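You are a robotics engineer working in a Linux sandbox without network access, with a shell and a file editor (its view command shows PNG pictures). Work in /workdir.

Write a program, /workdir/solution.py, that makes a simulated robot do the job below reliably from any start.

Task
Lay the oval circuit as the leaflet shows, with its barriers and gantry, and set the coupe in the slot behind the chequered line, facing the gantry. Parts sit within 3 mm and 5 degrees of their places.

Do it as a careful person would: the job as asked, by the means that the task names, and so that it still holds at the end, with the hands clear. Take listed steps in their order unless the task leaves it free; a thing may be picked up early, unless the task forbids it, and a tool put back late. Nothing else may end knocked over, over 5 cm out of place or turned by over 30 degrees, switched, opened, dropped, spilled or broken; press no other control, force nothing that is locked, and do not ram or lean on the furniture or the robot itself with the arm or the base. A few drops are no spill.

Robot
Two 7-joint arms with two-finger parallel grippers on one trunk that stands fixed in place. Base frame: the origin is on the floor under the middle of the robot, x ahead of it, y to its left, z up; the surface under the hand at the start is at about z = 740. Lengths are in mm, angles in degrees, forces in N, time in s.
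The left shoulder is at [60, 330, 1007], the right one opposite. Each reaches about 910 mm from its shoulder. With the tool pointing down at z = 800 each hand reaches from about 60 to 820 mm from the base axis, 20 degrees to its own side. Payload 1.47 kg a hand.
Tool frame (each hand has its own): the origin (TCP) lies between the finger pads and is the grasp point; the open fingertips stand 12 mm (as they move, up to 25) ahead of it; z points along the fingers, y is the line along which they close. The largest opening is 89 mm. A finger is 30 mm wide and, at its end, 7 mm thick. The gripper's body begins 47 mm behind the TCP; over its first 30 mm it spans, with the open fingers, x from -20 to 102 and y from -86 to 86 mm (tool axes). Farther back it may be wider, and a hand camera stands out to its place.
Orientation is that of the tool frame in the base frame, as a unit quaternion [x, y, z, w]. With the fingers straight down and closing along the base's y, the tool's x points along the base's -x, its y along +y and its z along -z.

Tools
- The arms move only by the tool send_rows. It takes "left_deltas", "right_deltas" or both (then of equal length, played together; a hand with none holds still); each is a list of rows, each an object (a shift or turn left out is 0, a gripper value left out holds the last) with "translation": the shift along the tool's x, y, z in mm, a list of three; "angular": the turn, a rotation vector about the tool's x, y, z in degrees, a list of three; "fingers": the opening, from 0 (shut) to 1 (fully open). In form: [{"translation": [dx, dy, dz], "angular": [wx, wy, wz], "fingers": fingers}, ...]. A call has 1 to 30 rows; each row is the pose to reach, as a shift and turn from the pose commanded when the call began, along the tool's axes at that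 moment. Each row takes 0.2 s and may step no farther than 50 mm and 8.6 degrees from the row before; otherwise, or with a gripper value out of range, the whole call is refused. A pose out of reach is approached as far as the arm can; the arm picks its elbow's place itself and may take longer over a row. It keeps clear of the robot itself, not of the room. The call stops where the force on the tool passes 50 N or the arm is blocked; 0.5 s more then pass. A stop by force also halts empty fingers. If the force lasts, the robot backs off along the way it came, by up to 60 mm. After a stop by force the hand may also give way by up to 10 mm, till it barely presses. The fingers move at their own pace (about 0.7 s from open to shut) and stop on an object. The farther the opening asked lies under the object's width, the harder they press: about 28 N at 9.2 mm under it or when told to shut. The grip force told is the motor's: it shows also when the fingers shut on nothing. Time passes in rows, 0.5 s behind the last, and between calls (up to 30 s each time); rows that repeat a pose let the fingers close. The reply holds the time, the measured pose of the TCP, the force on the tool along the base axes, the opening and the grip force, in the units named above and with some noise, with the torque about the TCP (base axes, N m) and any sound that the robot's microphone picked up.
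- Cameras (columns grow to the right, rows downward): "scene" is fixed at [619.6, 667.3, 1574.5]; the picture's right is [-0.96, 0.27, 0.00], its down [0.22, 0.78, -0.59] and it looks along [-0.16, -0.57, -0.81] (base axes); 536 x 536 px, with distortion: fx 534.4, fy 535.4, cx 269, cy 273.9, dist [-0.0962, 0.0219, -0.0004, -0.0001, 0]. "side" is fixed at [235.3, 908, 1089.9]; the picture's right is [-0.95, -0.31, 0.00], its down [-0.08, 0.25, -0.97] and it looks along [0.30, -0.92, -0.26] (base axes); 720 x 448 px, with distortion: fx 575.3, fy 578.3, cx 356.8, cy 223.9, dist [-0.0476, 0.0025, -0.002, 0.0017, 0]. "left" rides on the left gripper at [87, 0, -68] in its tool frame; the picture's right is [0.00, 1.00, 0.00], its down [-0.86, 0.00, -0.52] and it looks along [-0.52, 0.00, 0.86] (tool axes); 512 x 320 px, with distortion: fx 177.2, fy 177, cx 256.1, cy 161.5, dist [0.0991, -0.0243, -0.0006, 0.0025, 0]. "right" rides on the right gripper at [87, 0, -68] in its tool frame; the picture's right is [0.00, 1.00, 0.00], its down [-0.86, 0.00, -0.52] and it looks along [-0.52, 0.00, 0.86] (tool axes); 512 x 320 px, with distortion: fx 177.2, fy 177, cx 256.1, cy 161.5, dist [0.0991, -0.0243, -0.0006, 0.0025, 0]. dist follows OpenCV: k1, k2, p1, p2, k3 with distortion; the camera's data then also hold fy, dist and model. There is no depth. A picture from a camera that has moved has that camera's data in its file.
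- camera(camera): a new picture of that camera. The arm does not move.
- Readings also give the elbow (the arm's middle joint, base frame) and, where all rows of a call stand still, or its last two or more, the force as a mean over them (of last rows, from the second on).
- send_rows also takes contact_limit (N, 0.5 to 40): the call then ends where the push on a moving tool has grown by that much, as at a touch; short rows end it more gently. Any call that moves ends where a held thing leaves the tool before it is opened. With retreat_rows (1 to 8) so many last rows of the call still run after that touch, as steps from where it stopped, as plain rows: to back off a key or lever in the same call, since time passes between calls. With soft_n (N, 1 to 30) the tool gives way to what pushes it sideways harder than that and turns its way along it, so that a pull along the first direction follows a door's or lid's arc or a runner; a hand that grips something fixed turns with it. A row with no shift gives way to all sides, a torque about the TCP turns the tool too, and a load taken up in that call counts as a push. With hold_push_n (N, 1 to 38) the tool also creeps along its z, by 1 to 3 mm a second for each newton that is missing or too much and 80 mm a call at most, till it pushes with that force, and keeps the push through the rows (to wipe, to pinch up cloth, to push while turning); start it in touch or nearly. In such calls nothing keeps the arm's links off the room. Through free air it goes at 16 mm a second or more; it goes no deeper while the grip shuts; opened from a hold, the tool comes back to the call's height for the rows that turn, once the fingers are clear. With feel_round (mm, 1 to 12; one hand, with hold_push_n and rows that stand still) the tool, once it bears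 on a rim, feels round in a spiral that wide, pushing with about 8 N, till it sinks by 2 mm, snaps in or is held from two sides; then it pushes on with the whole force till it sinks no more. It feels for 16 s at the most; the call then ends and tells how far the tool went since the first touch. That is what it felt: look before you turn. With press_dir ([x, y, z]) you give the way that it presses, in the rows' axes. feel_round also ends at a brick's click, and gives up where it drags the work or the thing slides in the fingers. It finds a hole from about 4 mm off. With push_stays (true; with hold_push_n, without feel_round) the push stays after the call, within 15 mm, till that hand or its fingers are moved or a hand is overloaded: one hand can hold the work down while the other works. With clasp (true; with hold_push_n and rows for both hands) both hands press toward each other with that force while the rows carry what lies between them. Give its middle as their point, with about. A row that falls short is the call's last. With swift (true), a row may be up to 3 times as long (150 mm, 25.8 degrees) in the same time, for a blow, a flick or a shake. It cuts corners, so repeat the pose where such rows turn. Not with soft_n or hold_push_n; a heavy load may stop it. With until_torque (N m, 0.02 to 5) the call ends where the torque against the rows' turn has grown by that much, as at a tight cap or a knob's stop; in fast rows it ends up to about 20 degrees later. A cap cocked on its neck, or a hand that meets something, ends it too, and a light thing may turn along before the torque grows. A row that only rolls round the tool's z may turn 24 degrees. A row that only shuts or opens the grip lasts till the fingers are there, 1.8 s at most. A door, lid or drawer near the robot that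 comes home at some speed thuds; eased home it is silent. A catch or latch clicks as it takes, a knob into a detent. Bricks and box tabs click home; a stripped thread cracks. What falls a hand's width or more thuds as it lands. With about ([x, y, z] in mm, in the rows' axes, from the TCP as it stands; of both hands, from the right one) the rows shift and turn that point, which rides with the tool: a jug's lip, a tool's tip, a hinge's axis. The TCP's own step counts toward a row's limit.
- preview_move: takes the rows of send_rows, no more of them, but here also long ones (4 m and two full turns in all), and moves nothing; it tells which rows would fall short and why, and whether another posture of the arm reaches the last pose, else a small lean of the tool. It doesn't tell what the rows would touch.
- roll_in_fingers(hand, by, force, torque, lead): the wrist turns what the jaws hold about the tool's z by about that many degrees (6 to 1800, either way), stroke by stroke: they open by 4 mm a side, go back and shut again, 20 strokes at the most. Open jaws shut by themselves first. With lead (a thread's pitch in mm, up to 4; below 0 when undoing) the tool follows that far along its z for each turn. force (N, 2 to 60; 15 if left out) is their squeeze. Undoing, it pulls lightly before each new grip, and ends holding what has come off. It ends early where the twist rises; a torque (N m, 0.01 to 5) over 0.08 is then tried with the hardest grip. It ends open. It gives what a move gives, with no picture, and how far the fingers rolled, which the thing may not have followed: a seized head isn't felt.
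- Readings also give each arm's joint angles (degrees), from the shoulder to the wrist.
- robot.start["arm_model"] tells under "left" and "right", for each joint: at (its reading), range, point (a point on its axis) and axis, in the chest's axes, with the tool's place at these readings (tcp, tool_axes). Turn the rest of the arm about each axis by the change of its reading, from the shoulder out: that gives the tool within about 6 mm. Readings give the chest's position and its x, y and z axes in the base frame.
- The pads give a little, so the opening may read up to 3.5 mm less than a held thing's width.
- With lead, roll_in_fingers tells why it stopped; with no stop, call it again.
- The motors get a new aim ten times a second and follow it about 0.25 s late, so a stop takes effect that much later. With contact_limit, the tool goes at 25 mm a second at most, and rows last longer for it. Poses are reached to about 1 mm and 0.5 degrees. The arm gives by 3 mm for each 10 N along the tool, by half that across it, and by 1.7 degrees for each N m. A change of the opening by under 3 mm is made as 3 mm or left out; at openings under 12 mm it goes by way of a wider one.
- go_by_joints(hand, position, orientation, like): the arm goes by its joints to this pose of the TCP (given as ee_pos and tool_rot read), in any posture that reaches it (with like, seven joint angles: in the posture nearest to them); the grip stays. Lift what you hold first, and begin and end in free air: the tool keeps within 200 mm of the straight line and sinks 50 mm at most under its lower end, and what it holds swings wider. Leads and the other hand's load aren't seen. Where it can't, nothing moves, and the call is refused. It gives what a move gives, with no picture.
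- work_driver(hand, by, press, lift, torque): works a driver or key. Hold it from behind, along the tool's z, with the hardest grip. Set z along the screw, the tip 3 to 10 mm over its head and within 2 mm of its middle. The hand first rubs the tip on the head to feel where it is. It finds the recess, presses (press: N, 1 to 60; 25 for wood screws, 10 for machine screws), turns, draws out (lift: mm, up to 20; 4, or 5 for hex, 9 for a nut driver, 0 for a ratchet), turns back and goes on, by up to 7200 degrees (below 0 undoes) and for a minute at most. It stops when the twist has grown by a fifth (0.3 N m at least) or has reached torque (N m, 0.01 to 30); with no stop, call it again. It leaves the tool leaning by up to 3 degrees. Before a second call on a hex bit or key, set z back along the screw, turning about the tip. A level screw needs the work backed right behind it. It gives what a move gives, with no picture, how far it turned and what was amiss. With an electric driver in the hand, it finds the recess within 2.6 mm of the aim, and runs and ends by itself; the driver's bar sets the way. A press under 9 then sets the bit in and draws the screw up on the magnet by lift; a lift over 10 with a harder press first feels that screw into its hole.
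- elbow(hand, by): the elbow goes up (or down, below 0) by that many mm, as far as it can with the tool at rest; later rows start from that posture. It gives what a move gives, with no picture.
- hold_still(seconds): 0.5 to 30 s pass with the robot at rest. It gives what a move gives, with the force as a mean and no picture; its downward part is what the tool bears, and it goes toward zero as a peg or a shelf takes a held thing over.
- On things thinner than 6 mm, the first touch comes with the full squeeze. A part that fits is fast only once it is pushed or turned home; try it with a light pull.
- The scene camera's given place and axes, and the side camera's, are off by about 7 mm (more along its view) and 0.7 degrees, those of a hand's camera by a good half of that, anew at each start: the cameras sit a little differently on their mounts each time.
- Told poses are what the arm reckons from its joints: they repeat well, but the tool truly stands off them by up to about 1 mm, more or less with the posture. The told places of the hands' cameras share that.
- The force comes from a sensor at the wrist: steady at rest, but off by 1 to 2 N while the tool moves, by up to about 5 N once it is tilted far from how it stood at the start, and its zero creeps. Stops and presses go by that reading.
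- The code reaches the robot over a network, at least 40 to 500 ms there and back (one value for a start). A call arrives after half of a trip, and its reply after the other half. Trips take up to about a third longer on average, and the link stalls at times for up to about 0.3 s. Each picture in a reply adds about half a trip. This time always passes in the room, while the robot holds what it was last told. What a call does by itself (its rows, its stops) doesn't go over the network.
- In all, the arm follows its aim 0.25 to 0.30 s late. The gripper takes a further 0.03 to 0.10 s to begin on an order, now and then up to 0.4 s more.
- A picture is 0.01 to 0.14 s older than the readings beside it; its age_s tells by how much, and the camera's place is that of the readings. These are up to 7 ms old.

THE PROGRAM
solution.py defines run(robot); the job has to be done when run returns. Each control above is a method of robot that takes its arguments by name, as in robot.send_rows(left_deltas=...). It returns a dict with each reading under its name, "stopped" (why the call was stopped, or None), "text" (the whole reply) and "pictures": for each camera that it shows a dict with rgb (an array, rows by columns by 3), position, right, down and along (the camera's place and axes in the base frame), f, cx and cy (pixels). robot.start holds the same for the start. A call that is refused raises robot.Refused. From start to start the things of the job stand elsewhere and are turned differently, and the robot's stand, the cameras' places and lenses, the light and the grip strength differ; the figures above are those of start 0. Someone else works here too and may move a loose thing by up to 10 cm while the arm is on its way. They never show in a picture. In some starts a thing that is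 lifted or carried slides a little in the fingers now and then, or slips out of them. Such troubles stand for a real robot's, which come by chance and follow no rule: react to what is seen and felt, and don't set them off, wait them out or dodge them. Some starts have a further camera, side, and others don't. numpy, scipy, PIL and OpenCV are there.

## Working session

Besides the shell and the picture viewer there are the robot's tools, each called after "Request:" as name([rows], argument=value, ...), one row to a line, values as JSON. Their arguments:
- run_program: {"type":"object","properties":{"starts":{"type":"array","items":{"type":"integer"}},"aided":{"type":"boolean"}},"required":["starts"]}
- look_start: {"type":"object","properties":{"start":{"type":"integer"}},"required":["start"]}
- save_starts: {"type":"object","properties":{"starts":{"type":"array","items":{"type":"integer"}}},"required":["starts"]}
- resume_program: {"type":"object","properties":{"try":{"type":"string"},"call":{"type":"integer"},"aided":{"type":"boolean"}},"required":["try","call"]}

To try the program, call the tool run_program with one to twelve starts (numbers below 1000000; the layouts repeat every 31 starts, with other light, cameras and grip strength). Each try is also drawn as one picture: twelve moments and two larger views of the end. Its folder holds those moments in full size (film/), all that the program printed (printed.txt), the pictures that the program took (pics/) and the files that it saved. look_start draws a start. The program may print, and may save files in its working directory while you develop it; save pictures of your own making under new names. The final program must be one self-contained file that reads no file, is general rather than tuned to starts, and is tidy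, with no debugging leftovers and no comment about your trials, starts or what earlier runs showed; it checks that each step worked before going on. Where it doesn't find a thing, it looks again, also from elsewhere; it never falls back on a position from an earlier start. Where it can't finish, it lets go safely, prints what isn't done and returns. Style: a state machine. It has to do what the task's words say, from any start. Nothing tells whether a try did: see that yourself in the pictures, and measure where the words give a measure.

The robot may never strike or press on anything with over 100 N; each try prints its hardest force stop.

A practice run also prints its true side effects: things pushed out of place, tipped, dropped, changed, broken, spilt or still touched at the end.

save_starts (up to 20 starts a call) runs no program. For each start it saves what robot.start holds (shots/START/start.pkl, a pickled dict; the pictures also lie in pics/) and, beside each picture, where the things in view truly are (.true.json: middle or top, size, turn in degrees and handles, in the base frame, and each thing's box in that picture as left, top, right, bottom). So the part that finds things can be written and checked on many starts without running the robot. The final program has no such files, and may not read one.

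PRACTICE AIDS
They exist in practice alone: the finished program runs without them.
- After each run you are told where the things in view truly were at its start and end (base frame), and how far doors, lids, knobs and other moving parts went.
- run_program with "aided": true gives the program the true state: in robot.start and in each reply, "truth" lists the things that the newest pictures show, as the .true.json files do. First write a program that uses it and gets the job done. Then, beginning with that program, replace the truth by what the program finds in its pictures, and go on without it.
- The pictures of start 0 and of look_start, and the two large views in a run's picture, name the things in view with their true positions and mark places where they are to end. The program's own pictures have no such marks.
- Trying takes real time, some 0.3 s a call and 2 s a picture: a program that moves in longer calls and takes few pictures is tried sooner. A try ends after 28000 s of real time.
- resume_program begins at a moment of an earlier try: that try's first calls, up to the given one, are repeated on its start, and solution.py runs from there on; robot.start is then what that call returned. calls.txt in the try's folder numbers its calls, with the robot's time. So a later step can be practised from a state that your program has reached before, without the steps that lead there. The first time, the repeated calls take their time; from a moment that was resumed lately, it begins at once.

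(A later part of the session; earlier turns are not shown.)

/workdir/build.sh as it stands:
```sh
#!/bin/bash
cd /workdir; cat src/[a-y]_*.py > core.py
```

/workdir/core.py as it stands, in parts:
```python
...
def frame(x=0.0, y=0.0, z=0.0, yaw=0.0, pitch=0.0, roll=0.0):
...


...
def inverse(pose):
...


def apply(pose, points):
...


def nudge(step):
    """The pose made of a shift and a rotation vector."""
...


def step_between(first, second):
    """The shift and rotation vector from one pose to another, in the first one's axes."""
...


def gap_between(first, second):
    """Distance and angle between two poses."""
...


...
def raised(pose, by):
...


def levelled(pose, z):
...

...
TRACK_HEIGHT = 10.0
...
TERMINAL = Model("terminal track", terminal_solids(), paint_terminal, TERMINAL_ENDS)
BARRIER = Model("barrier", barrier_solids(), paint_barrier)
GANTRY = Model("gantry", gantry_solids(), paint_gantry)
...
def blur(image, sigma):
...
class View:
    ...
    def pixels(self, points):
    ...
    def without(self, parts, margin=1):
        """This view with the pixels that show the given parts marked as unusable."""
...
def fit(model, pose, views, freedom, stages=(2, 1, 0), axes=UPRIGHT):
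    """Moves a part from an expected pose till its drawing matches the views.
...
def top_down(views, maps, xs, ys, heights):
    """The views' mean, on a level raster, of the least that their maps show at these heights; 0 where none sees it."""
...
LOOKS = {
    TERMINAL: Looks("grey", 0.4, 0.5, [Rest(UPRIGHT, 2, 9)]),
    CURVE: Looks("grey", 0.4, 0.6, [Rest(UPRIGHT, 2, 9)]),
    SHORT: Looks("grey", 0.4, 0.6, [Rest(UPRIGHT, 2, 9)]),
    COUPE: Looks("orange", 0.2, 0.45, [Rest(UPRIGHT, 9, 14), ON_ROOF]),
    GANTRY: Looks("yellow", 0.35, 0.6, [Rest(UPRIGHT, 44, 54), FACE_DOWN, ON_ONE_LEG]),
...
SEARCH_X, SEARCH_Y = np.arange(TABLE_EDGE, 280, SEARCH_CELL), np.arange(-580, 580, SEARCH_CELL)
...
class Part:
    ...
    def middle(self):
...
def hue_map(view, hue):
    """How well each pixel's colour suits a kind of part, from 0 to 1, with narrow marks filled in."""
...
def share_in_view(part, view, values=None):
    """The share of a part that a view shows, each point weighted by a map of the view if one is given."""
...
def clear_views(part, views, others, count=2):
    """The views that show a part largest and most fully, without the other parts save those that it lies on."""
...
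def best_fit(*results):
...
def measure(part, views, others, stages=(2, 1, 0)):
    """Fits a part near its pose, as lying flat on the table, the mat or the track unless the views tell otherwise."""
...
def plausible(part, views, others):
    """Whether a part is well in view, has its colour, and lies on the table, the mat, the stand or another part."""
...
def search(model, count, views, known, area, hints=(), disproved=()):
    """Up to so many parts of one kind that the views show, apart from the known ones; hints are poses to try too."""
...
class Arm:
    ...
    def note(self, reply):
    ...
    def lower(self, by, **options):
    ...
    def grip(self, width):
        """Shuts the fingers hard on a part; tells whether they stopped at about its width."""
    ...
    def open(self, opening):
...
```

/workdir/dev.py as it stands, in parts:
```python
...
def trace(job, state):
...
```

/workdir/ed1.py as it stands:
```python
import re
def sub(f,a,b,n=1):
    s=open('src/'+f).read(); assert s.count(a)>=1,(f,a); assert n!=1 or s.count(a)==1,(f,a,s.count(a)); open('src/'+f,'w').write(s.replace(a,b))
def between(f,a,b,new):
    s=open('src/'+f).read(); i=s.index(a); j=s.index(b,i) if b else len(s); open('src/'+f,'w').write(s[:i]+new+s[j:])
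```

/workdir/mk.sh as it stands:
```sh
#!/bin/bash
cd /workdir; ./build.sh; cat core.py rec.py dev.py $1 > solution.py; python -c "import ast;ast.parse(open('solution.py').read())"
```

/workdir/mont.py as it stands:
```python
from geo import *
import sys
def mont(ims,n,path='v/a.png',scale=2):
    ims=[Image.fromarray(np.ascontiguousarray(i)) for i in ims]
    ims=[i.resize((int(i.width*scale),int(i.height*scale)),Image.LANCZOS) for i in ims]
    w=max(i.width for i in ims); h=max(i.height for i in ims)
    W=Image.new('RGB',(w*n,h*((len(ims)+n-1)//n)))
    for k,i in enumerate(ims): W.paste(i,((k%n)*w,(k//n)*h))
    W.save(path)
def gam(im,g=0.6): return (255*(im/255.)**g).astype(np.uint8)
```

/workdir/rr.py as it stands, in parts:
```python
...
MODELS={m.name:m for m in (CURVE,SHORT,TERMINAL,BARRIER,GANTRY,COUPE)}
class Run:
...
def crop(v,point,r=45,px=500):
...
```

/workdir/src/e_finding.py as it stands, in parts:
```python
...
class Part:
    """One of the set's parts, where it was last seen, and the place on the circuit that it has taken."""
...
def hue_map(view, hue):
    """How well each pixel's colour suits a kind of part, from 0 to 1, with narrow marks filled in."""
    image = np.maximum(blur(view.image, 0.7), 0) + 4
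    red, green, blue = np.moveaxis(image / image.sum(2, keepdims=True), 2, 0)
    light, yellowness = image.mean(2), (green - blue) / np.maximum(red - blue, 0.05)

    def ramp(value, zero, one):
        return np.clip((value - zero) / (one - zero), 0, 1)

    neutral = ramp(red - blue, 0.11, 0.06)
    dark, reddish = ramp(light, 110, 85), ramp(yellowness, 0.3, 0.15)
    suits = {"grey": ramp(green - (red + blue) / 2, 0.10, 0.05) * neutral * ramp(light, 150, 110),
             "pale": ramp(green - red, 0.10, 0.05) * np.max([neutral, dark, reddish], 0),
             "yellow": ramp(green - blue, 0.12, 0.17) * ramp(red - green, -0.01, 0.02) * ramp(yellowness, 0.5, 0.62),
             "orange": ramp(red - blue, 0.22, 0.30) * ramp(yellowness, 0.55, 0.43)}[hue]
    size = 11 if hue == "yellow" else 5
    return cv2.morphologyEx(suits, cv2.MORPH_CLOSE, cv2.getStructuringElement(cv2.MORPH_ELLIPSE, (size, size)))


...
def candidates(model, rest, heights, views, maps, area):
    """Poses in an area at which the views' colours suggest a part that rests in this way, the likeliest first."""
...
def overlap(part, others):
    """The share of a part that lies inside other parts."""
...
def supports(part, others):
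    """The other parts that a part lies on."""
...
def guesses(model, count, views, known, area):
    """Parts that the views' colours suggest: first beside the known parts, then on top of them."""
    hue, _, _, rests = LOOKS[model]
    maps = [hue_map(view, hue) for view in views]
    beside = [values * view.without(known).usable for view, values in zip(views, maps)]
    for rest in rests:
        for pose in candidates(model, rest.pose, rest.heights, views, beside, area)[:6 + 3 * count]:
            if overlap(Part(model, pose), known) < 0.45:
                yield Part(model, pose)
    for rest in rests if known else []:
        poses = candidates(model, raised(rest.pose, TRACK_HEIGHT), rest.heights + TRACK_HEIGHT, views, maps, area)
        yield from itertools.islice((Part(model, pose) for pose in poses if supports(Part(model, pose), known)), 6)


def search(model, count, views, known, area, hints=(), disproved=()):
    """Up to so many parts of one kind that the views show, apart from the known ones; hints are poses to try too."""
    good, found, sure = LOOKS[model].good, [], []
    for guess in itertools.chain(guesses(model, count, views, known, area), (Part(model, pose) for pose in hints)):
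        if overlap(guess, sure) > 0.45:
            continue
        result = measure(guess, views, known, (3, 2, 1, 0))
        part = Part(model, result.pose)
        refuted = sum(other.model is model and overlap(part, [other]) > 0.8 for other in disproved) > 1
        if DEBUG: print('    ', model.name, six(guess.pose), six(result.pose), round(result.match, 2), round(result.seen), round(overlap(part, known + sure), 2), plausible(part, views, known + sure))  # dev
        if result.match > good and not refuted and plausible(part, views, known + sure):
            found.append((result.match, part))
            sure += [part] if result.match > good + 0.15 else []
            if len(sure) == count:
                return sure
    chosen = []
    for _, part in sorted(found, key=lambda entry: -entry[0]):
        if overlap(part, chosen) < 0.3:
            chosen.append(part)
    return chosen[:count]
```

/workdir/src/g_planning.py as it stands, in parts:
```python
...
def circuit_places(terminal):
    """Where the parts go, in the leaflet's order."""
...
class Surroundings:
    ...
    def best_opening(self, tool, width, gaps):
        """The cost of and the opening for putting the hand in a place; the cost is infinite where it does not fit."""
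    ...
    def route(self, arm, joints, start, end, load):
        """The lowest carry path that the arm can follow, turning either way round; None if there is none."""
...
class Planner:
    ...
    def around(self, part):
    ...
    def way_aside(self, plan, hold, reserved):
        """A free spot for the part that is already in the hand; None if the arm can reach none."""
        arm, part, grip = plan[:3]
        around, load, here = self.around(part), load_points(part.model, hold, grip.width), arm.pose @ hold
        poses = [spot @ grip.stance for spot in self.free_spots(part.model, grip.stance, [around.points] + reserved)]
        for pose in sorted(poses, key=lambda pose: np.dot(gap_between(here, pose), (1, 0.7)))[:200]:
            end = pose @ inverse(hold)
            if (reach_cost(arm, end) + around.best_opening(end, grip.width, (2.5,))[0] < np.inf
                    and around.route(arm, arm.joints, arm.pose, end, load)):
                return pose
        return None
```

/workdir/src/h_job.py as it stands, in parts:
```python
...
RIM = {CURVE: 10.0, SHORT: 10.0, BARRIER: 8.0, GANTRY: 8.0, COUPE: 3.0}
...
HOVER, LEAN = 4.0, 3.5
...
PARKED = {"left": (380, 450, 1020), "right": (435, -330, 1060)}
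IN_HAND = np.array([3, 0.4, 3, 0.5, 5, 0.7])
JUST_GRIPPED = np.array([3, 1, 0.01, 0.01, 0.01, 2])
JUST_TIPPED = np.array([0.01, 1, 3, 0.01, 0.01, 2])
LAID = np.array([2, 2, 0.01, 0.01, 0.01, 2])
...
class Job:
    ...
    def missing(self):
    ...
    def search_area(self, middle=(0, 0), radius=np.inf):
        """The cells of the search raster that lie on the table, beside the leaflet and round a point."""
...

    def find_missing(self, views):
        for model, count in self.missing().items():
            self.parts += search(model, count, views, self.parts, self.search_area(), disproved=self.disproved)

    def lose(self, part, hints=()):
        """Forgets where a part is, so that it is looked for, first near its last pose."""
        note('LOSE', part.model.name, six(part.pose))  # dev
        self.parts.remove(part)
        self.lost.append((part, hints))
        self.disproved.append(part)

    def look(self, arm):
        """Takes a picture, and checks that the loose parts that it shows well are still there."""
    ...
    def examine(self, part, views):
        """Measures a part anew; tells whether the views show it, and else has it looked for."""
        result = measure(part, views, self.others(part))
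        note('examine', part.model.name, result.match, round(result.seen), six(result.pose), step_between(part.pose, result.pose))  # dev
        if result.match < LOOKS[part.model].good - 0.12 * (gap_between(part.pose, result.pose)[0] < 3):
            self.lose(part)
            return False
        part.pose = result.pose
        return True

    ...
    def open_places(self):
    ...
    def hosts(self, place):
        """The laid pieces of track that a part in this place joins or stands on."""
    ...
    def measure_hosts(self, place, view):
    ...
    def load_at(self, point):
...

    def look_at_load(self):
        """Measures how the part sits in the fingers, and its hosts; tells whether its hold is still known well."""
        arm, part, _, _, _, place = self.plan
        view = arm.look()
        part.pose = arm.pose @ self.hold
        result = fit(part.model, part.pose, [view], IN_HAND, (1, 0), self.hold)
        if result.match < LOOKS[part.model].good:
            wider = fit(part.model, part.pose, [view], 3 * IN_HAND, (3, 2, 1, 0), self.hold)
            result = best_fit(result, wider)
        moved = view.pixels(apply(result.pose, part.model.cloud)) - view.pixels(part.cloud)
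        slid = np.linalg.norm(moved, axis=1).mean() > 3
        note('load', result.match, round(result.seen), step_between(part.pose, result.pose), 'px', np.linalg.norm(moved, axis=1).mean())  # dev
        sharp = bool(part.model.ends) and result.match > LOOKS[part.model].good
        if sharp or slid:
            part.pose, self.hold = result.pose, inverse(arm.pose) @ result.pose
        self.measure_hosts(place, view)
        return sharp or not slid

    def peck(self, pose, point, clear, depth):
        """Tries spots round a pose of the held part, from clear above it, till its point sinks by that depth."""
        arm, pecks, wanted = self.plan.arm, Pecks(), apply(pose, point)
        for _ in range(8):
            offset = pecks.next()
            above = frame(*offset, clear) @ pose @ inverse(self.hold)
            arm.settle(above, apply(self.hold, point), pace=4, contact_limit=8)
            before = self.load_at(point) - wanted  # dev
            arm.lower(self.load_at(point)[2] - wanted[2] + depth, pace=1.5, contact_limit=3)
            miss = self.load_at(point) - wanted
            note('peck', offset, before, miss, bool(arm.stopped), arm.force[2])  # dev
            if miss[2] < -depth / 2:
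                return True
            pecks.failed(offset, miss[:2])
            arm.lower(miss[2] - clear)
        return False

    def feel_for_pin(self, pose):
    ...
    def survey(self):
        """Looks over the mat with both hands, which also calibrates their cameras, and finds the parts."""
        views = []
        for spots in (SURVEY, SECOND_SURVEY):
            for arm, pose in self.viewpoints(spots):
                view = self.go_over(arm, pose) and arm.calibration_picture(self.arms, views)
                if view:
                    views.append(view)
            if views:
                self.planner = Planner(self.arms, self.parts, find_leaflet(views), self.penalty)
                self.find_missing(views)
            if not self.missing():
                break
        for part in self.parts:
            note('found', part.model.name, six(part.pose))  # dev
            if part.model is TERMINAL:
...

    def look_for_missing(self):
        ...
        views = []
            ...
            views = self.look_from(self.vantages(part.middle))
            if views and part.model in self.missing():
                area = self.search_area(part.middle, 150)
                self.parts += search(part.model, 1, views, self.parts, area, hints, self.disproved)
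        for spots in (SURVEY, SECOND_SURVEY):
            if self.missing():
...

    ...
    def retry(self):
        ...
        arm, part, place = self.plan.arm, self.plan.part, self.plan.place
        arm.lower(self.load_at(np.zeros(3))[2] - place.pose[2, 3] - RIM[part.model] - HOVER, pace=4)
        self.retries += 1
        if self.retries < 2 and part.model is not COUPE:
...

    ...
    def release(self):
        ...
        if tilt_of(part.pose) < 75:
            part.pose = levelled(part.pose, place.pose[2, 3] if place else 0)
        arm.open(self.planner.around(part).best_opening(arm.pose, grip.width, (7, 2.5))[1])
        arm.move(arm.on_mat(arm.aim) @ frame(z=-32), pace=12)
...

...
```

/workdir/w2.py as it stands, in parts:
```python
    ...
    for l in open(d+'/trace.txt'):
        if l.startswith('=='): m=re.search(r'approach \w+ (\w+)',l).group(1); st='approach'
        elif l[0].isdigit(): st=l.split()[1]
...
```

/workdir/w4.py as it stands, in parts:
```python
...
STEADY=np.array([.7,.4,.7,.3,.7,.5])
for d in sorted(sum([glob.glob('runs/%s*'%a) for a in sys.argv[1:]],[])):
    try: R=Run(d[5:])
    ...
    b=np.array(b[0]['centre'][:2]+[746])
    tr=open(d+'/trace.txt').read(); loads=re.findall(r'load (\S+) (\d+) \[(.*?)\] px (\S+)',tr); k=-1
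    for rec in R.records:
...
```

```bash
cd /workdir; cat > e.py <<'E'
from ed1 import *
between('h_job.py','    def look_at_load(self):','    def peck(','''    def refit_load(self, view):
        """Fits the held part near where the hand is thought to have it or, if that matches far better, lower down."""
        model, pose = self.plan.part.model, self.plan.part.pose
        near = fit(model, pose, [view], IN_HAND if model.ends else STEADY, (1, 0), self.hold)
        if near.match > LOOKS[model].good:
            return near
        wide = best_fit(*(fit(model, raised(pose, -drop), [view], 3 * IN_HAND, (3, 2, 1, 0), self.hold)
                          for drop in (0, 5, 10)))
        return wide if wide.match > near.match + 0.2 else near

    def look_at_load(self):
        """Measures how the part sits in the fingers, and its hosts; tells whether its hold is still known well."""
        arm, part, _, _, _, place = self.plan
        view = arm.look()
        part.pose = arm.pose @ self.hold
        result = self.refit_load(view)
        moved = view.pixels(apply(result.pose, part.model.cloud)) - view.pixels(part.cloud)
        shown, slid = result.match > 0.25, np.linalg.norm(moved, axis=1).mean() > 3
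        note('load', result.match, round(result.seen), step_between(part.pose, result.pose), 'px', np.linalg.norm(moved, axis=1).mean())  # dev
        sharp = result.match > LOOKS[part.model].good and (bool(part.model.ends) or (slid and part.model is GANTRY))
        if sharp or (shown and slid):
            part.pose, self.hold = result.pose, inverse(arm.pose) @ result.pose
        self.measure_hosts(place, view)
        return sharp or (shown and not slid)

''')
sub('h_job.py','''IN_HAND = np.array([3, 0.4, 3, 0.5, 5, 0.7])
''','''IN_HAND = np.array([3, 0.4, 3, 0.5, 5, 0.7])
STEADY = np.array([0.7, 0.4, 0.7, 0.3, 0.7, 0.5])
''')
sub('h_job.py','''            arm.lower(miss[2] - clear)
        return False
''','''            arm.lower(min(miss[2] - clear, -1))
            if miss[2] > clear + 1.5:
                break
        return False
''')
sub('h_job.py','''        arm.lower(self.load_at(np.zeros(3))[2] - place.pose[2, 3] - RIM[part.model] - HOVER, pace=4)
''','''        arm.lower(min(self.load_at(np.zeros(3))[2] - place.pose[2, 3] - RIM[part.model], 0) - HOVER, pace=4)
''')
sub('g_planning.py','''around.best_opening(end, grip.width, (2.5,))[0] < np.inf
                    and around.route(arm, arm.joints''','''around.best_opening(pose @ grip.tool, grip.width, (2.5,))[0] < np.inf
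                    and around.route(arm, arm.joints''')
sub('h_job.py','''            part.pose = levelled(part.pose, place.pose[2, 3] if place else 0)
''','''            part.pose = levelled(part.pose, place.pose[2, 3] if place else TRACK_HEIGHT * (part.pose[2, 3] > 7))
''')
sub('h_job.py','''        if result.match < LOOKS[part.model].good - 0.12 * (gap_between(part.pose, result.pose)[0] < 3):
''','''        stayed = gap_between(part.pose, result.pose)[0] < 3
        if result.match < LOOKS[part.model].good - 0.12 * stayed or result.seen < 300:
''')
between('h_job.py','    def find_missing(self, views):','    def lose(','''    def find(self, model, count, views, area, hints=()):
        """Adds the parts of a kind that the views show in an area, at the hinted poses or in their open places."""
        hints = list(hints) + [place.pose for place in self.open_places() if place.model is model and self.hosts(place)]
        if views:
            self.parts += search(model, count, views, self.parts, area, hints, self.disproved)

    def find_missing(self, views):
        for model, count in self.missing().items():
            self.find(model, count, views, self.search_area())

''')
sub('h_job.py','''            if views and part.model in self.missing():
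                area = self.search_area(part.middle, 150)
                self.parts += search(part.model, 1, views, self.parts, area, hints, self.disproved)
''','''            if part.model in self.missing():
                self.find(part.model, 1, views, self.search_area(part.middle, 150), hints)
''')
sub('h_job.py','''                if views:
                    self.find_missing(views)
        self.lost = []''','''                self.find_missing(views)
        self.lost = []''')
E
python e.py; ./mk.sh; cat > w5.py <<'E'
"""px of steady fits"""
from rr import *
import re
for d in sorted(sum([glob.glob('runs/%s*'%a) for a in sys.argv[1:]],[])):
    try: R=Run(d[5:])
    except Exception: continue
    tr=open(d+'/trace.txt').read(); loads=re.findall(r'load (\S+) (\d+) \[(.*?)\] px (\S+)',tr); k=-1
    for rec in R.records:
        if rec['kind']!='load': continue
        k+=1
        name,pose,_=rec['parts'][rec['part']]; M=MODELS[name]
        if name=='coupe' and rec['state']!='carry' or M.ends: continue
        m,seen,step,px=loads[k]; step=np.array(step.split(),float); px=float(px)
        if px>3: pose=pose@inverse(nudge(step))
        v=R.view(rec['views'][0]); hold=inverse(rec['tool'])@pose
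        T=[t for t in v.truth or [] if name.split()[0][:5] in t['name']]
        c=fit(M,pose,[v],STEADY,(1,0),hold)
        p=np.linalg.norm(v.pixels(apply(c.pose,M.cloud))-v.pixels(apply(pose,M.cloud)),axis=1).mean()
        print(d[5:].replace('_start','s'),rec['call'],name,'px %.1f was %.1f match %.2f'%(p,px,c.match),'tilts',[t['tilt'] for t in T],step_between(pose,c.pose).round(1))
E
(OMP_NUM_THREADS=1 python w5.py 018 022 > v/w5a.txt &  OMP_NUM_THREADS=1 python w5.py 023 025 026 > v/w5b.txt; wait); cat v/w5[ab].txt | sort -k5 -n -r | head -14
```

```text
026s224 418 gantry px 4.4 was 3.3 match 0.00 tilts [0] [1.8 0.  1.6 0.1 0.6 0. ]
026s224 314 gantry px 3.1 was 2.8 match 0.00 tilts [0] [-0.3 -0.1  1.4  0.  -1.4  0.1]
026s224 350 gantry px 2.8 was 2.5 match 0.00 tilts [0] [ 0.8 -0.1  1.7 -0.1 -2.1  0.2]
026s224 316 gantry px 2.8 was 2.5 match 0.00 tilts [0] [ 0.7 -0.   1.7 -0.1 -2.1  0.2]
018s21 316 barrier px 2.2 was 3.5 match 0.84 tilts [3, 0, 0, 0] [ 0.  -0.2  1.7  1.  -2.3 -0.6]
026s212 288 barrier px 1.9 was 2.3 match 0.78 tilts [2, 0, 0, 0] [-0.1 -0.2  1.5  0.4  0.3 -0.3]
022s167 392 coupe px 1.8 was 2.1 match 0.62 tilts [4] [-0.2  0.1 -1.9 -0.   3.3  0.2]
026s212 290 barrier px 1.7 was 1.9 match 0.74 tilts [2, 0, 0, 0] [-0.2 -0.2  1.4  0.4  0.5 -0.3]
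025s212 351 coupe px 1.5 was 1.7 match 0.56 tilts [3] [-1.2 -0.  -0.6 -0.1  2.8  0.1]
022s165 181 barrier px 1.4 was 2.9 match 0.58 tilts [0, 0, 3, 0] [ 0.5  0.5  0.6  0.7 -1.6  0. ]
023s165 190 barrier px 1.3 was 2.4 match 0.61 tilts [0, 0, 3, 0] [ 0.1  0.4  0.7  0.6 -1.4  0. ]
023s157 262 barrier px 1.3 was 1.8 match 0.93 tilts [0, 0, 0, 0] [-0.8  0.   2.   0.1 -0.8  0.2]
018s15 376 barrier px 1.3 was 1.3 match 0.85 tilts [90, 0, 0, 1] [ 0.8 -0.6  0.2  0.5  0.4  1.3]
026s226 797 barrier px 1.2 was 3.9 match 0.45 tilts [2, 0, 2, 0] [ 0.2 -0.2  0.9  0.1  0.2  0. ]
```

```bash
cd /workdir; cat > w6.py <<'E'
"""on-track search for a laid part, no hints: python w6.py model runs"""
from rr import *
import core
name=sys.argv[1]; M=MODELS[name]; hit=n=0
for d in sorted(sum([glob.glob('runs/%s*'%a) for a in sys.argv[2:]],[])):
    try: R=Run(d[5:])
    except Exception: continue
    rec=[r for r in R.records if r['kind']=='examine' and r['state']=='inspect'][-1]
    parts=R.parts(rec['parts']); views=[R.view(x) for x in rec['views']]
    out=[]
    for p in [p for p in parts if p.model is M]:
        known=[q for q in parts if q is not p]
        vs=sorted(views,key=lambda v:np.linalg.norm(v.pose[:3,3]-p.middle))[:2]
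        area=np.hypot(SEARCH_X[:,None]-p.middle[0],SEARCH_Y-p.middle[1])<150
        t=time.time(); f=search(M,1,vs,known,area)
        g=gap_between(f[0].pose,p.pose) if f else None
        ok=bool(g) and g[0]<3; hit+=ok; n+=1
        out.append('ok' if ok else 'NONE' if not g else 'WRONG%.0f/%.0f'%g)
    print(d[5:],out,'%.0fs'%(time.time()-t),flush=True)
print(hit,n)
E
(OMP_NUM_THREADS=1 python w6.py barrier 025_start21[2-7] > v/w6a.txt & OMP_NUM_THREADS=1 python w6.py gantry 025_start21[2-9] > v/w6b.txt;  OMP_NUM_THREADS=1 python w6.py coupe 025_start21[2-9] >> v/w6b.txt; wait); cat v/w6a.txt v/w6b.txt; cat dv.py | head
```

```text
025_start212 ['NONE', 'NONE', 'ok', 'ok'] 7s
025_start213 ['WRONG8/11', 'WRONG149/153', 'NONE', 'ok'] 1s
025_start214 ['WRONG146/157', 'NONE', 'NONE', 'NONE'] 8s
025_start215 ['NONE', 'ok', 'ok', 'NONE'] 8s
025_start216 ['NONE', 'NONE', 'NONE', 'NONE'] 2s
025_start217 ['NONE', 'WRONG5/5', 'NONE', 'ok'] 1s
6 24
025_start212 ['ok'] 1s
025_start213 ['ok'] 14s
025_start214 ['ok'] 4s
025_start215 ['ok'] 2s
025_start216 ['ok'] 4s
025_start217 ['ok'] 5s
025_start218 ['ok'] 4s
025_start219 ['ok'] 4s
8 8
025_start212 ['ok'] 2s
025_start213 ['ok'] 2s
025_start214 ['ok'] 3s
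025_start215 ['ok'] 2s
025_start216 ['ok'] 3s
025_start217 ['ok'] 2s
025_start218 ['ok'] 2s
025_start219 ['ok'] 3s
8 8
import pickle,time
from core import *
from mont import mont,gam
np.set_printoptions(precision=2,suppress=True,linewidth=170)
def V(p,b):
    v=View(p); v.pose=frame(-b[0],-b[1],-746)@v.told
    g=v.image.reshape(-1,3); m=(g[:,1]>1.2*g[:,0])&(g[:,1]>1.2*g[:,2])&(g[:,1]>40)
    v.image*=MAT_COLOUR/np.median(g[m],0)
    return v
def six(T): 
```

```bash
cd /workdir; cat > w7.py <<'E'
from rr import *
rows=[]
for run in sys.argv[1:]:
    R=Run(run); rec=[r for r in R.records if r['kind']=='examine' and r['state']=='inspect'][-1]
    parts=R.parts(rec['parts']); views=[R.view(x) for x in rec['views']]
    vs=views[:2]
    def bright(v):
        im=np.maximum(blur(v.image,0.7),0)+4
        return np.clip((im[...,0]-95)/25,0,1)
    xs,ys=np.arange(-150,150,1.),np.arange(-220,40,1.)
    ims=[crop(v,(0,-100,10),120,300) for v in vs]
    for maps in ([hue_map(v,'pale') for v in vs],[hue_map(v,'pale')*bright(v) for v in vs],[cv2.morphologyEx(hue_map(v,'pale')*bright(v),cv2.MORPH_CLOSE,np.ones((5,5))) for v in vs]):
        ims.append(np.dstack([top_down(vs,maps,xs,ys,[12,24])*255]*3))
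    rows.append(np.hstack(ims))
cv2.imwrite('v/a.png',np.uint8(np.vstack(rows))[...,::-1])
E
python w7.py 025_start212 025_start214 025_start216
```

```text
(no output)
```

View /workdir/v/a.png

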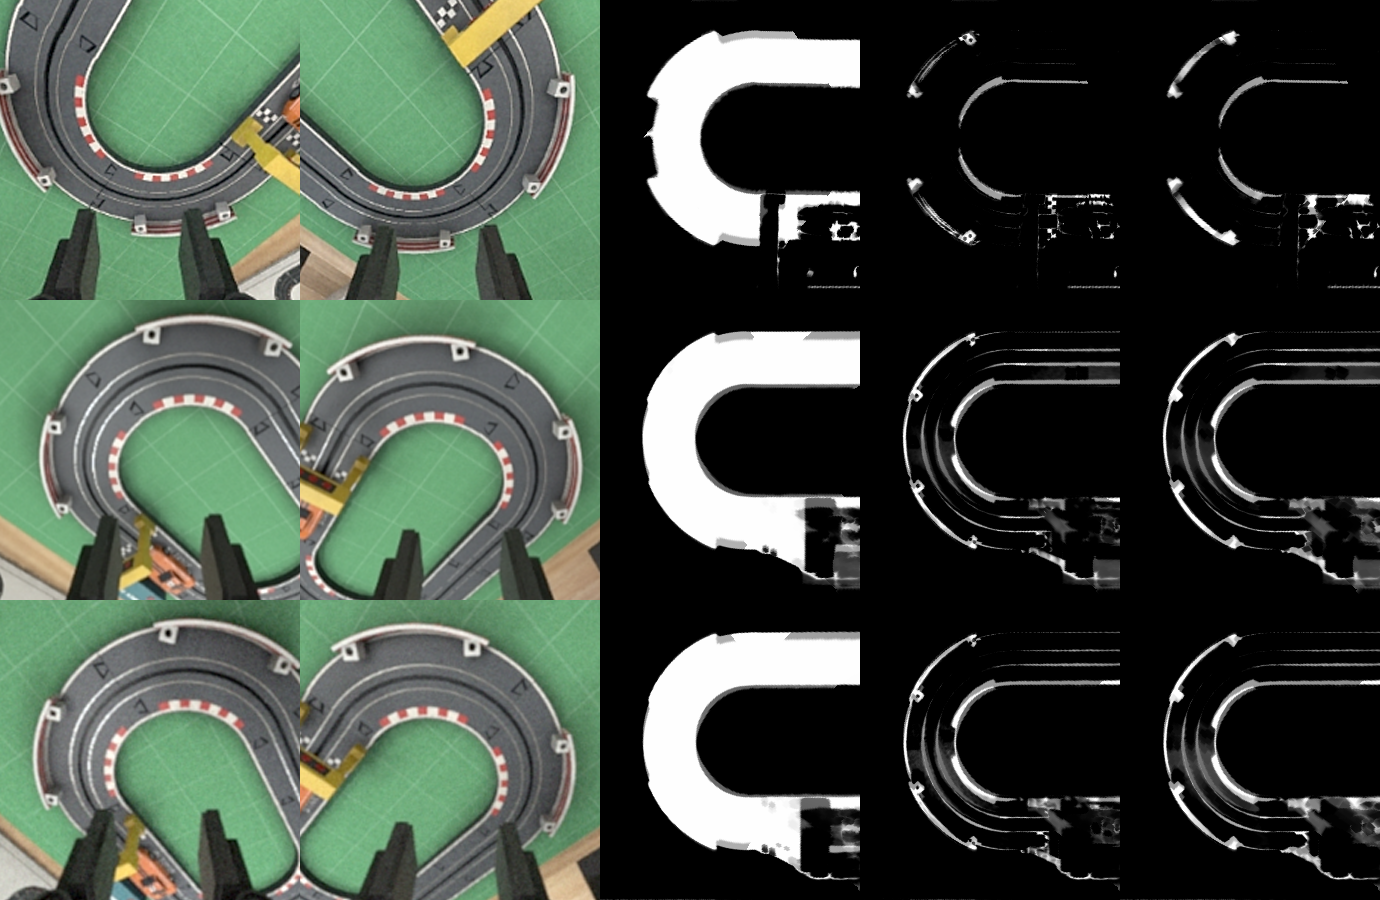

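```bash
cd /workdir; cat > e.py <<'E'
from ed1 import *
sub('e_finding.py','''             "yellow": ramp(green''','''             "white": ramp(green - red, 0.10, 0.05) * np.maximum(neutral, reddish) * ramp(image[..., 0], 95, 120),
             "yellow": ramp(green''')
between('e_finding.py','    hue, _, _, rests = LOOKS[model]\n','def search(','''    def maps(hue, hidden):
        return [hue_map(view, hue) * view.without(hidden).usable for view in views]

    hue, _, _, rests = LOOKS[model]
    beside = maps(hue, known)
    for rest in rests:
        for pose in candidates(model, rest.pose, rest.heights, views, beside, area)[:6 + 3 * count]:
            if overlap(Part(model, pose), known) < 0.45:
                yield Part(model, pose)
    on_top = maps("white" if hue == "pale" else hue, [part for part in known if not part.model.ends])
    for rest in rests if known else []:
        poses = candidates(model, raised(rest.pose, TRACK_HEIGHT), rest.heights + TRACK_HEIGHT, views, on_top, area)
        yield from itertools.islice((Part(model, pose) for pose in poses if supports(Part(model, pose), known)), 8)


''')
sub('e_finding.py','first beside the known parts, then on top of them.','first beside the known parts, then on top of the track.')
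E
python e.py; ./mk.sh; (OMP_NUM_THREADS=1 python w6.py barrier 025_start21[2-7] > v/w6a.txt & OMP_NUM_THREADS=1 python w6.py barrier 023_start1[56][0-9] > v/w6b.txt; wait); cat v/w6a.txt v/w6b.txt
```

```text
025_start212 ['ok', 'ok', 'ok', 'ok'] 6s
025_start213 ['WRONG8/11', 'ok', 'ok', 'ok'] 1s
025_start214 ['ok', 'ok', 'ok', 'ok'] 5s
025_start215 ['ok', 'ok', 'ok', 'ok'] 5s
025_start216 ['ok', 'ok', 'ok', 'ok'] 1s
025_start217 ['ok', 'WRONG5/5', 'ok', 'ok'] 1s
22 24
023_start156 ['ok', 'ok', 'ok', 'ok'] 1s
023_start157 ['ok', 'ok', 'WRONG108/153', 'ok'] 2s
023_start159 ['ok', 'ok', 'ok', 'ok'] 5s
023_start161 ['ok', 'ok', 'WRONG22/20', 'WRONG3/3'] 1s
023_start163 ['ok', 'ok', 'ok', 'ok'] 2s
023_start164 ['ok', 'ok', 'ok', 'ok'] 3s
023_start165 ['ok', 'ok', 'ok', 'ok'] 3s
023_start166 ['ok', 'WRONG4/8', 'ok', 'ok'] 1s
023_start168 ['ok', 'ok', 'ok', 'WRONG4/3'] 1s
31 36
```

```bash
cd /workdir; cat > w8.py <<'E'
"""false finds at open places"""
from rr import *
import collections
S=collections.defaultdict(list)
for d in sorted(sum([glob.glob('runs/%s*'%a) for a in sys.argv[1:]],[])):
    try: R=Run(d[5:])
    except Exception: continue
    recs=[r for r in R.records if r['kind']=='examine' and r['state'] in('check','approach')]
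    sets=[(r['parts'],r['views'],r['call']) for r in recs[1::3]]
    for s in R.searches[6:]:
        r=[r for r in R.records if r['call']<=s['call']]
        if r: sets.append((r[-1]['parts'],s['views'],s['call']))
    for P,V,call in sets:
        parts=R.parts(P); term=[p for p in parts if p.model is TERMINAL][0]; views=[R.view(x) for x in V]
        names={p.place for p in parts}
        for pl in circuit_places(term.pose):
            if pl.name in names or any(p.model is pl.model and gap_between(p.pose,pl.pose)[0]<15 for p in parts): continue
            if pl.model is BARRIER and pl.name.replace('barrier','curve') not in names: continue
            g=Part(pl.model,pl.pose)
            if not clear_views(g,views,parts): continue
            r=measure(g,views,parts,(3,2,1,0)); p=Part(pl.model,r.pose); ok=plausible(p,views,parts)
            S[pl.model.name].append(r.match*ok)
            if ok and r.match>LOOKS[pl.model].good-0.1: print(d[5:],call,pl.name,len(views),'%.2f'%r.match,round(r.seen),step_between(pl.pose,r.pose).round(1),flush=True)
for k,v in S.items(): print(k,len(v),np.sort(v)[::-1][:6].round(2))
E
(OMP_NUM_THREADS=1 timeout 550 python w8.py 025_start21[2-7] > v/w6a.txt & OMP_NUM_THREADS=1 timeout 550 python w8.py 023_start15[0-9] 023_start16[134] > v/w6b.txt; wait); cat v/w6a.txt v/w6b.txt
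```

```text
025_start214 136 far right barrier 2 0.52 1899 [-24.1   3.4  -0.2   0.   -0.  -12.2]
025_start217 226 far right barrier 2 0.53 2430 [ 3.   2.2 -6.9  6.1 -3.2 -2. ]
025_start217 90 far right barrier 2 0.63 816 [-33.4   7.3  -1.9   4.7  -0.4 -17.5]
curve 50 [ 0.36 -0.   -0.    0.    0.    0.  ]
short straight 51 [ 0. -0. -0. -0. -0.  0.]
gantry 16 [0. 0. 0. 0. 0. 0.]
coupe 39 [0. 0. 0. 0. 0. 0.]
barrier 54 [0.63 0.53 0.52 0.45 0.45 0.36]
023_start156 208 far left barrier 2 0.82 339 [23.3  2.6 -0.  -0.   0.  12.4]
023_start161 196 near right barrier 2 0.75 194 [39.6  7.9 -0.2  0.  -0.  19.6]
curve 41 [ 0.  0. -0.  0.  0.  0.]
short straight 33 [0. 0. 0. 0. 0. 0.]
gantry 11 [0. 0. 0. 0. 0. 0.]
coupe 27 [0. 0. 0. 0. 0. 0.]
barrier 52 [0.82 0.75 0.44 0.4  0.39 0.33]
```

```bash
cd /workdir; cat > e.py <<'E'
from ed1 import *
sub('e_finding.py','''        result = measure(guess, views, known, (3, 2, 1, 0))
''','''        result = measure(guess, views, known, (3, 2, 1, 0))
        if result.match > good and gap_between(guess.pose, result.pose)[0] > 8:
            result = measure(Part(model, result.pose), views, known)
''')
E
python e.py; ./mk.sh; (OMP_NUM_THREADS=1 timeout 560 python q4.py 025 > v/w6a.txt & OMP_NUM_THREADS=1 timeout 560 python q4.py 023 > v/w6b.txt; wait); cat v/w6a.txt v/w6b.txt
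```

```text
runs/025_start213 18 barrier GONE [-145.  275.   16.  -74.   -9.   10.]
terminal track 12 [0.7  0.7  0.72 0.72 0.72 0.73] 0.73
curve 53 [0.65 0.65 0.66 0.66 0.67 0.67] 0.74
short straight 25 [0.68 0.69 0.69 0.71 0.72 0.73] 0.75
coupe 13 [0.52 0.52 0.59 0.61 0.66 0.66] 0.66
gantry 12 [0.78 0.79 0.8  0.81 0.81 0.82] 0.82
barrier 50 [0.84 0.86 0.86 0.86 0.86 0.86] 0.9
terminal track 12 [0.71 0.72 0.72 0.73 0.74 0.74] 0.74
curve 52 [0.5  0.6  0.63 0.64 0.64 0.67] 0.73
short straight 24 [0.65 0.66 0.68 0.68 0.69 0.7 ] 0.72
coupe 12 [0.57 0.6  0.65 0.66 0.67 0.67] 0.675
gantry 12 [0.66 0.72 0.8  0.82 0.83 0.84] 0.84
barrier 49 [0.83 0.83 0.84 0.86 0.86 0.86] 0.89
```

```bash
cd /workdir; grep -E "found barrier|LOSE|search|== .*barrier" runs/025_start213/trace.txt | cut -c1-150; python tt.py 025_start213 1 18 barrier | grep cam | cut -c1-250;  python q2.py 025_start213 barrier 0 | grep -B1 -E "\[ *-1[345][0-9]\. +2[678][0-9]\." | cut -c1-170
```

```text
    found barrier [132.9 190.2 -0.00 -90.1 -0.00 -0.00]
    found barrier [133.2 -189.8 0.00 -90.1 0.00 -0.00]
    found barrier [133.4 -334.9 0.00 -89.9 -0.00 0.00]
    found barrier [-144.9 274.8 15.8 -74.1 -9.44 10.3]
    LOSE barrier [-144.9 274.8 15.8 -74.1 -9.44 10.3]
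    search barrier 1 2 11s
    search barrier 1 10 3s [133.2 335.4 -0.00 -90.2 0.00 0.00]
== 218 approach right barrier at [133.2 -189.8 0.00 -90.1 0.00 -0.00] -> far right barrier lean 0 open 21
== 240 approach left barrier at [132.9 190.2 -0.00 -90.1 -0.00 -0.00] -> far left barrier lean 0 open 21
== 263 approach right barrier at [133.4 -334.9 0.00 -89.9 -0.00 0.00] -> near right barrier lean 0 open 21
== 285 approach left barrier at [133.2 335.4 -0.00 -90.2 0.00 0.00] -> near left barrier lean 20 open 8
3 cam [([141, -190, 8], -90, 0), ([140, 190, 8], -90, 0), ([141, -335, 8], -90, 0), ([140, 335, 8], -90, 0)]
5 cam =
7 cam =
9 cam =
12 cam =
14 cam =
16 cam =
18 cam =
```

```bash
cd /workdir; python q2.py 025_start213 barrier 0 | grep -B1 -E "barrier \[ *1[2345][0-9]\. +3[0-9][0-9]\." | cut -c1-170; grep -E "found" runs/025_start213/trace.txt | cut -c1-100; python - <<'E'
from rr import *
R=Run('025_start213'); s=[s for s in R.searches if 'barrier' in s['model']][0]
vs=[R.view(x) for x in s['views']]; known=R.parts(s['known'])
p=Part(BARRIER,frame(133.2,335.4,0,-90.2))
cv=clear_views(p,vs,known); print([v.call for v in cv],[round(share_in_view(p,v),2) for v in cv]); r=measure(p,vs,known); print(r.match,r.seen)
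cv2.imwrite('v/a.png',np.uint8(np.hstack([crop(v,p.middle,70,350) for v in vs[:4]]))[...,::-1])
E
```

```text
    found terminal track [75.2 0.25 0.04 -90.0 -0.01 0.01]
    found curve [-28.9 315.3 -0.00 -90.1 0.00 0.01]
    found curve [-124.9 315.4 0.01 -90.1 0.01 0.00]
    found curve [-91.9 -329.9 0.04 49.1 0.02 0.01]
    found curve [-156.0 -78.7 0.05 -115.9 -0.01 -0.00]
    found short straight [-49.9 152.4 -0.02 115.6 0.00 0.00]
    found short straight [63.2 -199.9 0.00 90.7 -0.00 -0.00]
    found coupe [68.9 -350.0 4.64 -175.1 1.97 0.13]
    found gantry [104.4 357.3 -0.00 -171.0 -0.00 -0.00]
    found barrier [132.9 190.2 -0.00 -90.1 -0.00 -0.00]
    found barrier [133.2 -189.8 0.00 -90.1 0.00 -0.00]
    found barrier [133.4 -334.9 0.00 -89.9 -0.00 0.00]
    found barrier [-144.9 274.8 15.8 -74.1 -9.44 10.3]
[5, 7] [np.float64(0.44), np.float64(0.3)]
0.9185160406017752 574.6399993896484
```

View /workdir/v/a.png

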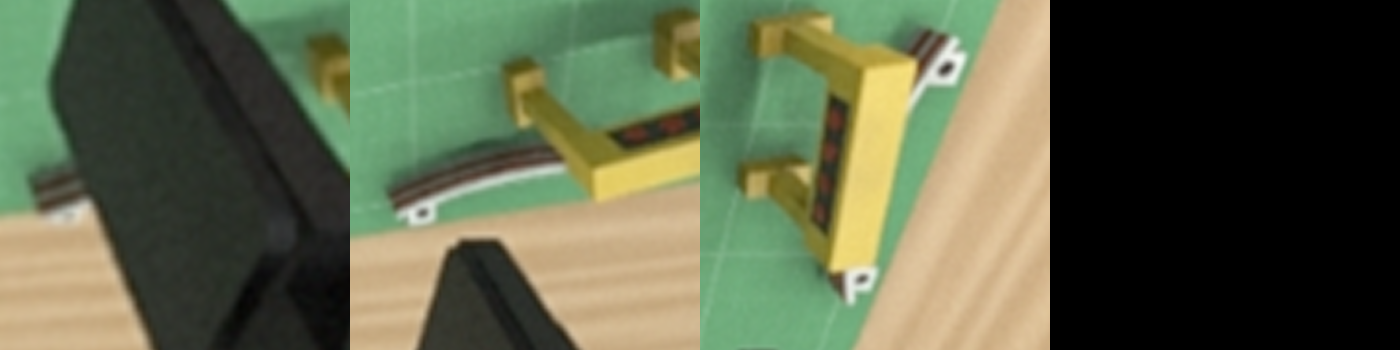

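```bash
cd /workdir; ./mk.sh; awk 'length>120 && !/# dev/{print FILENAME": "FNR}' src/*.py
```

```text
(no output)
```

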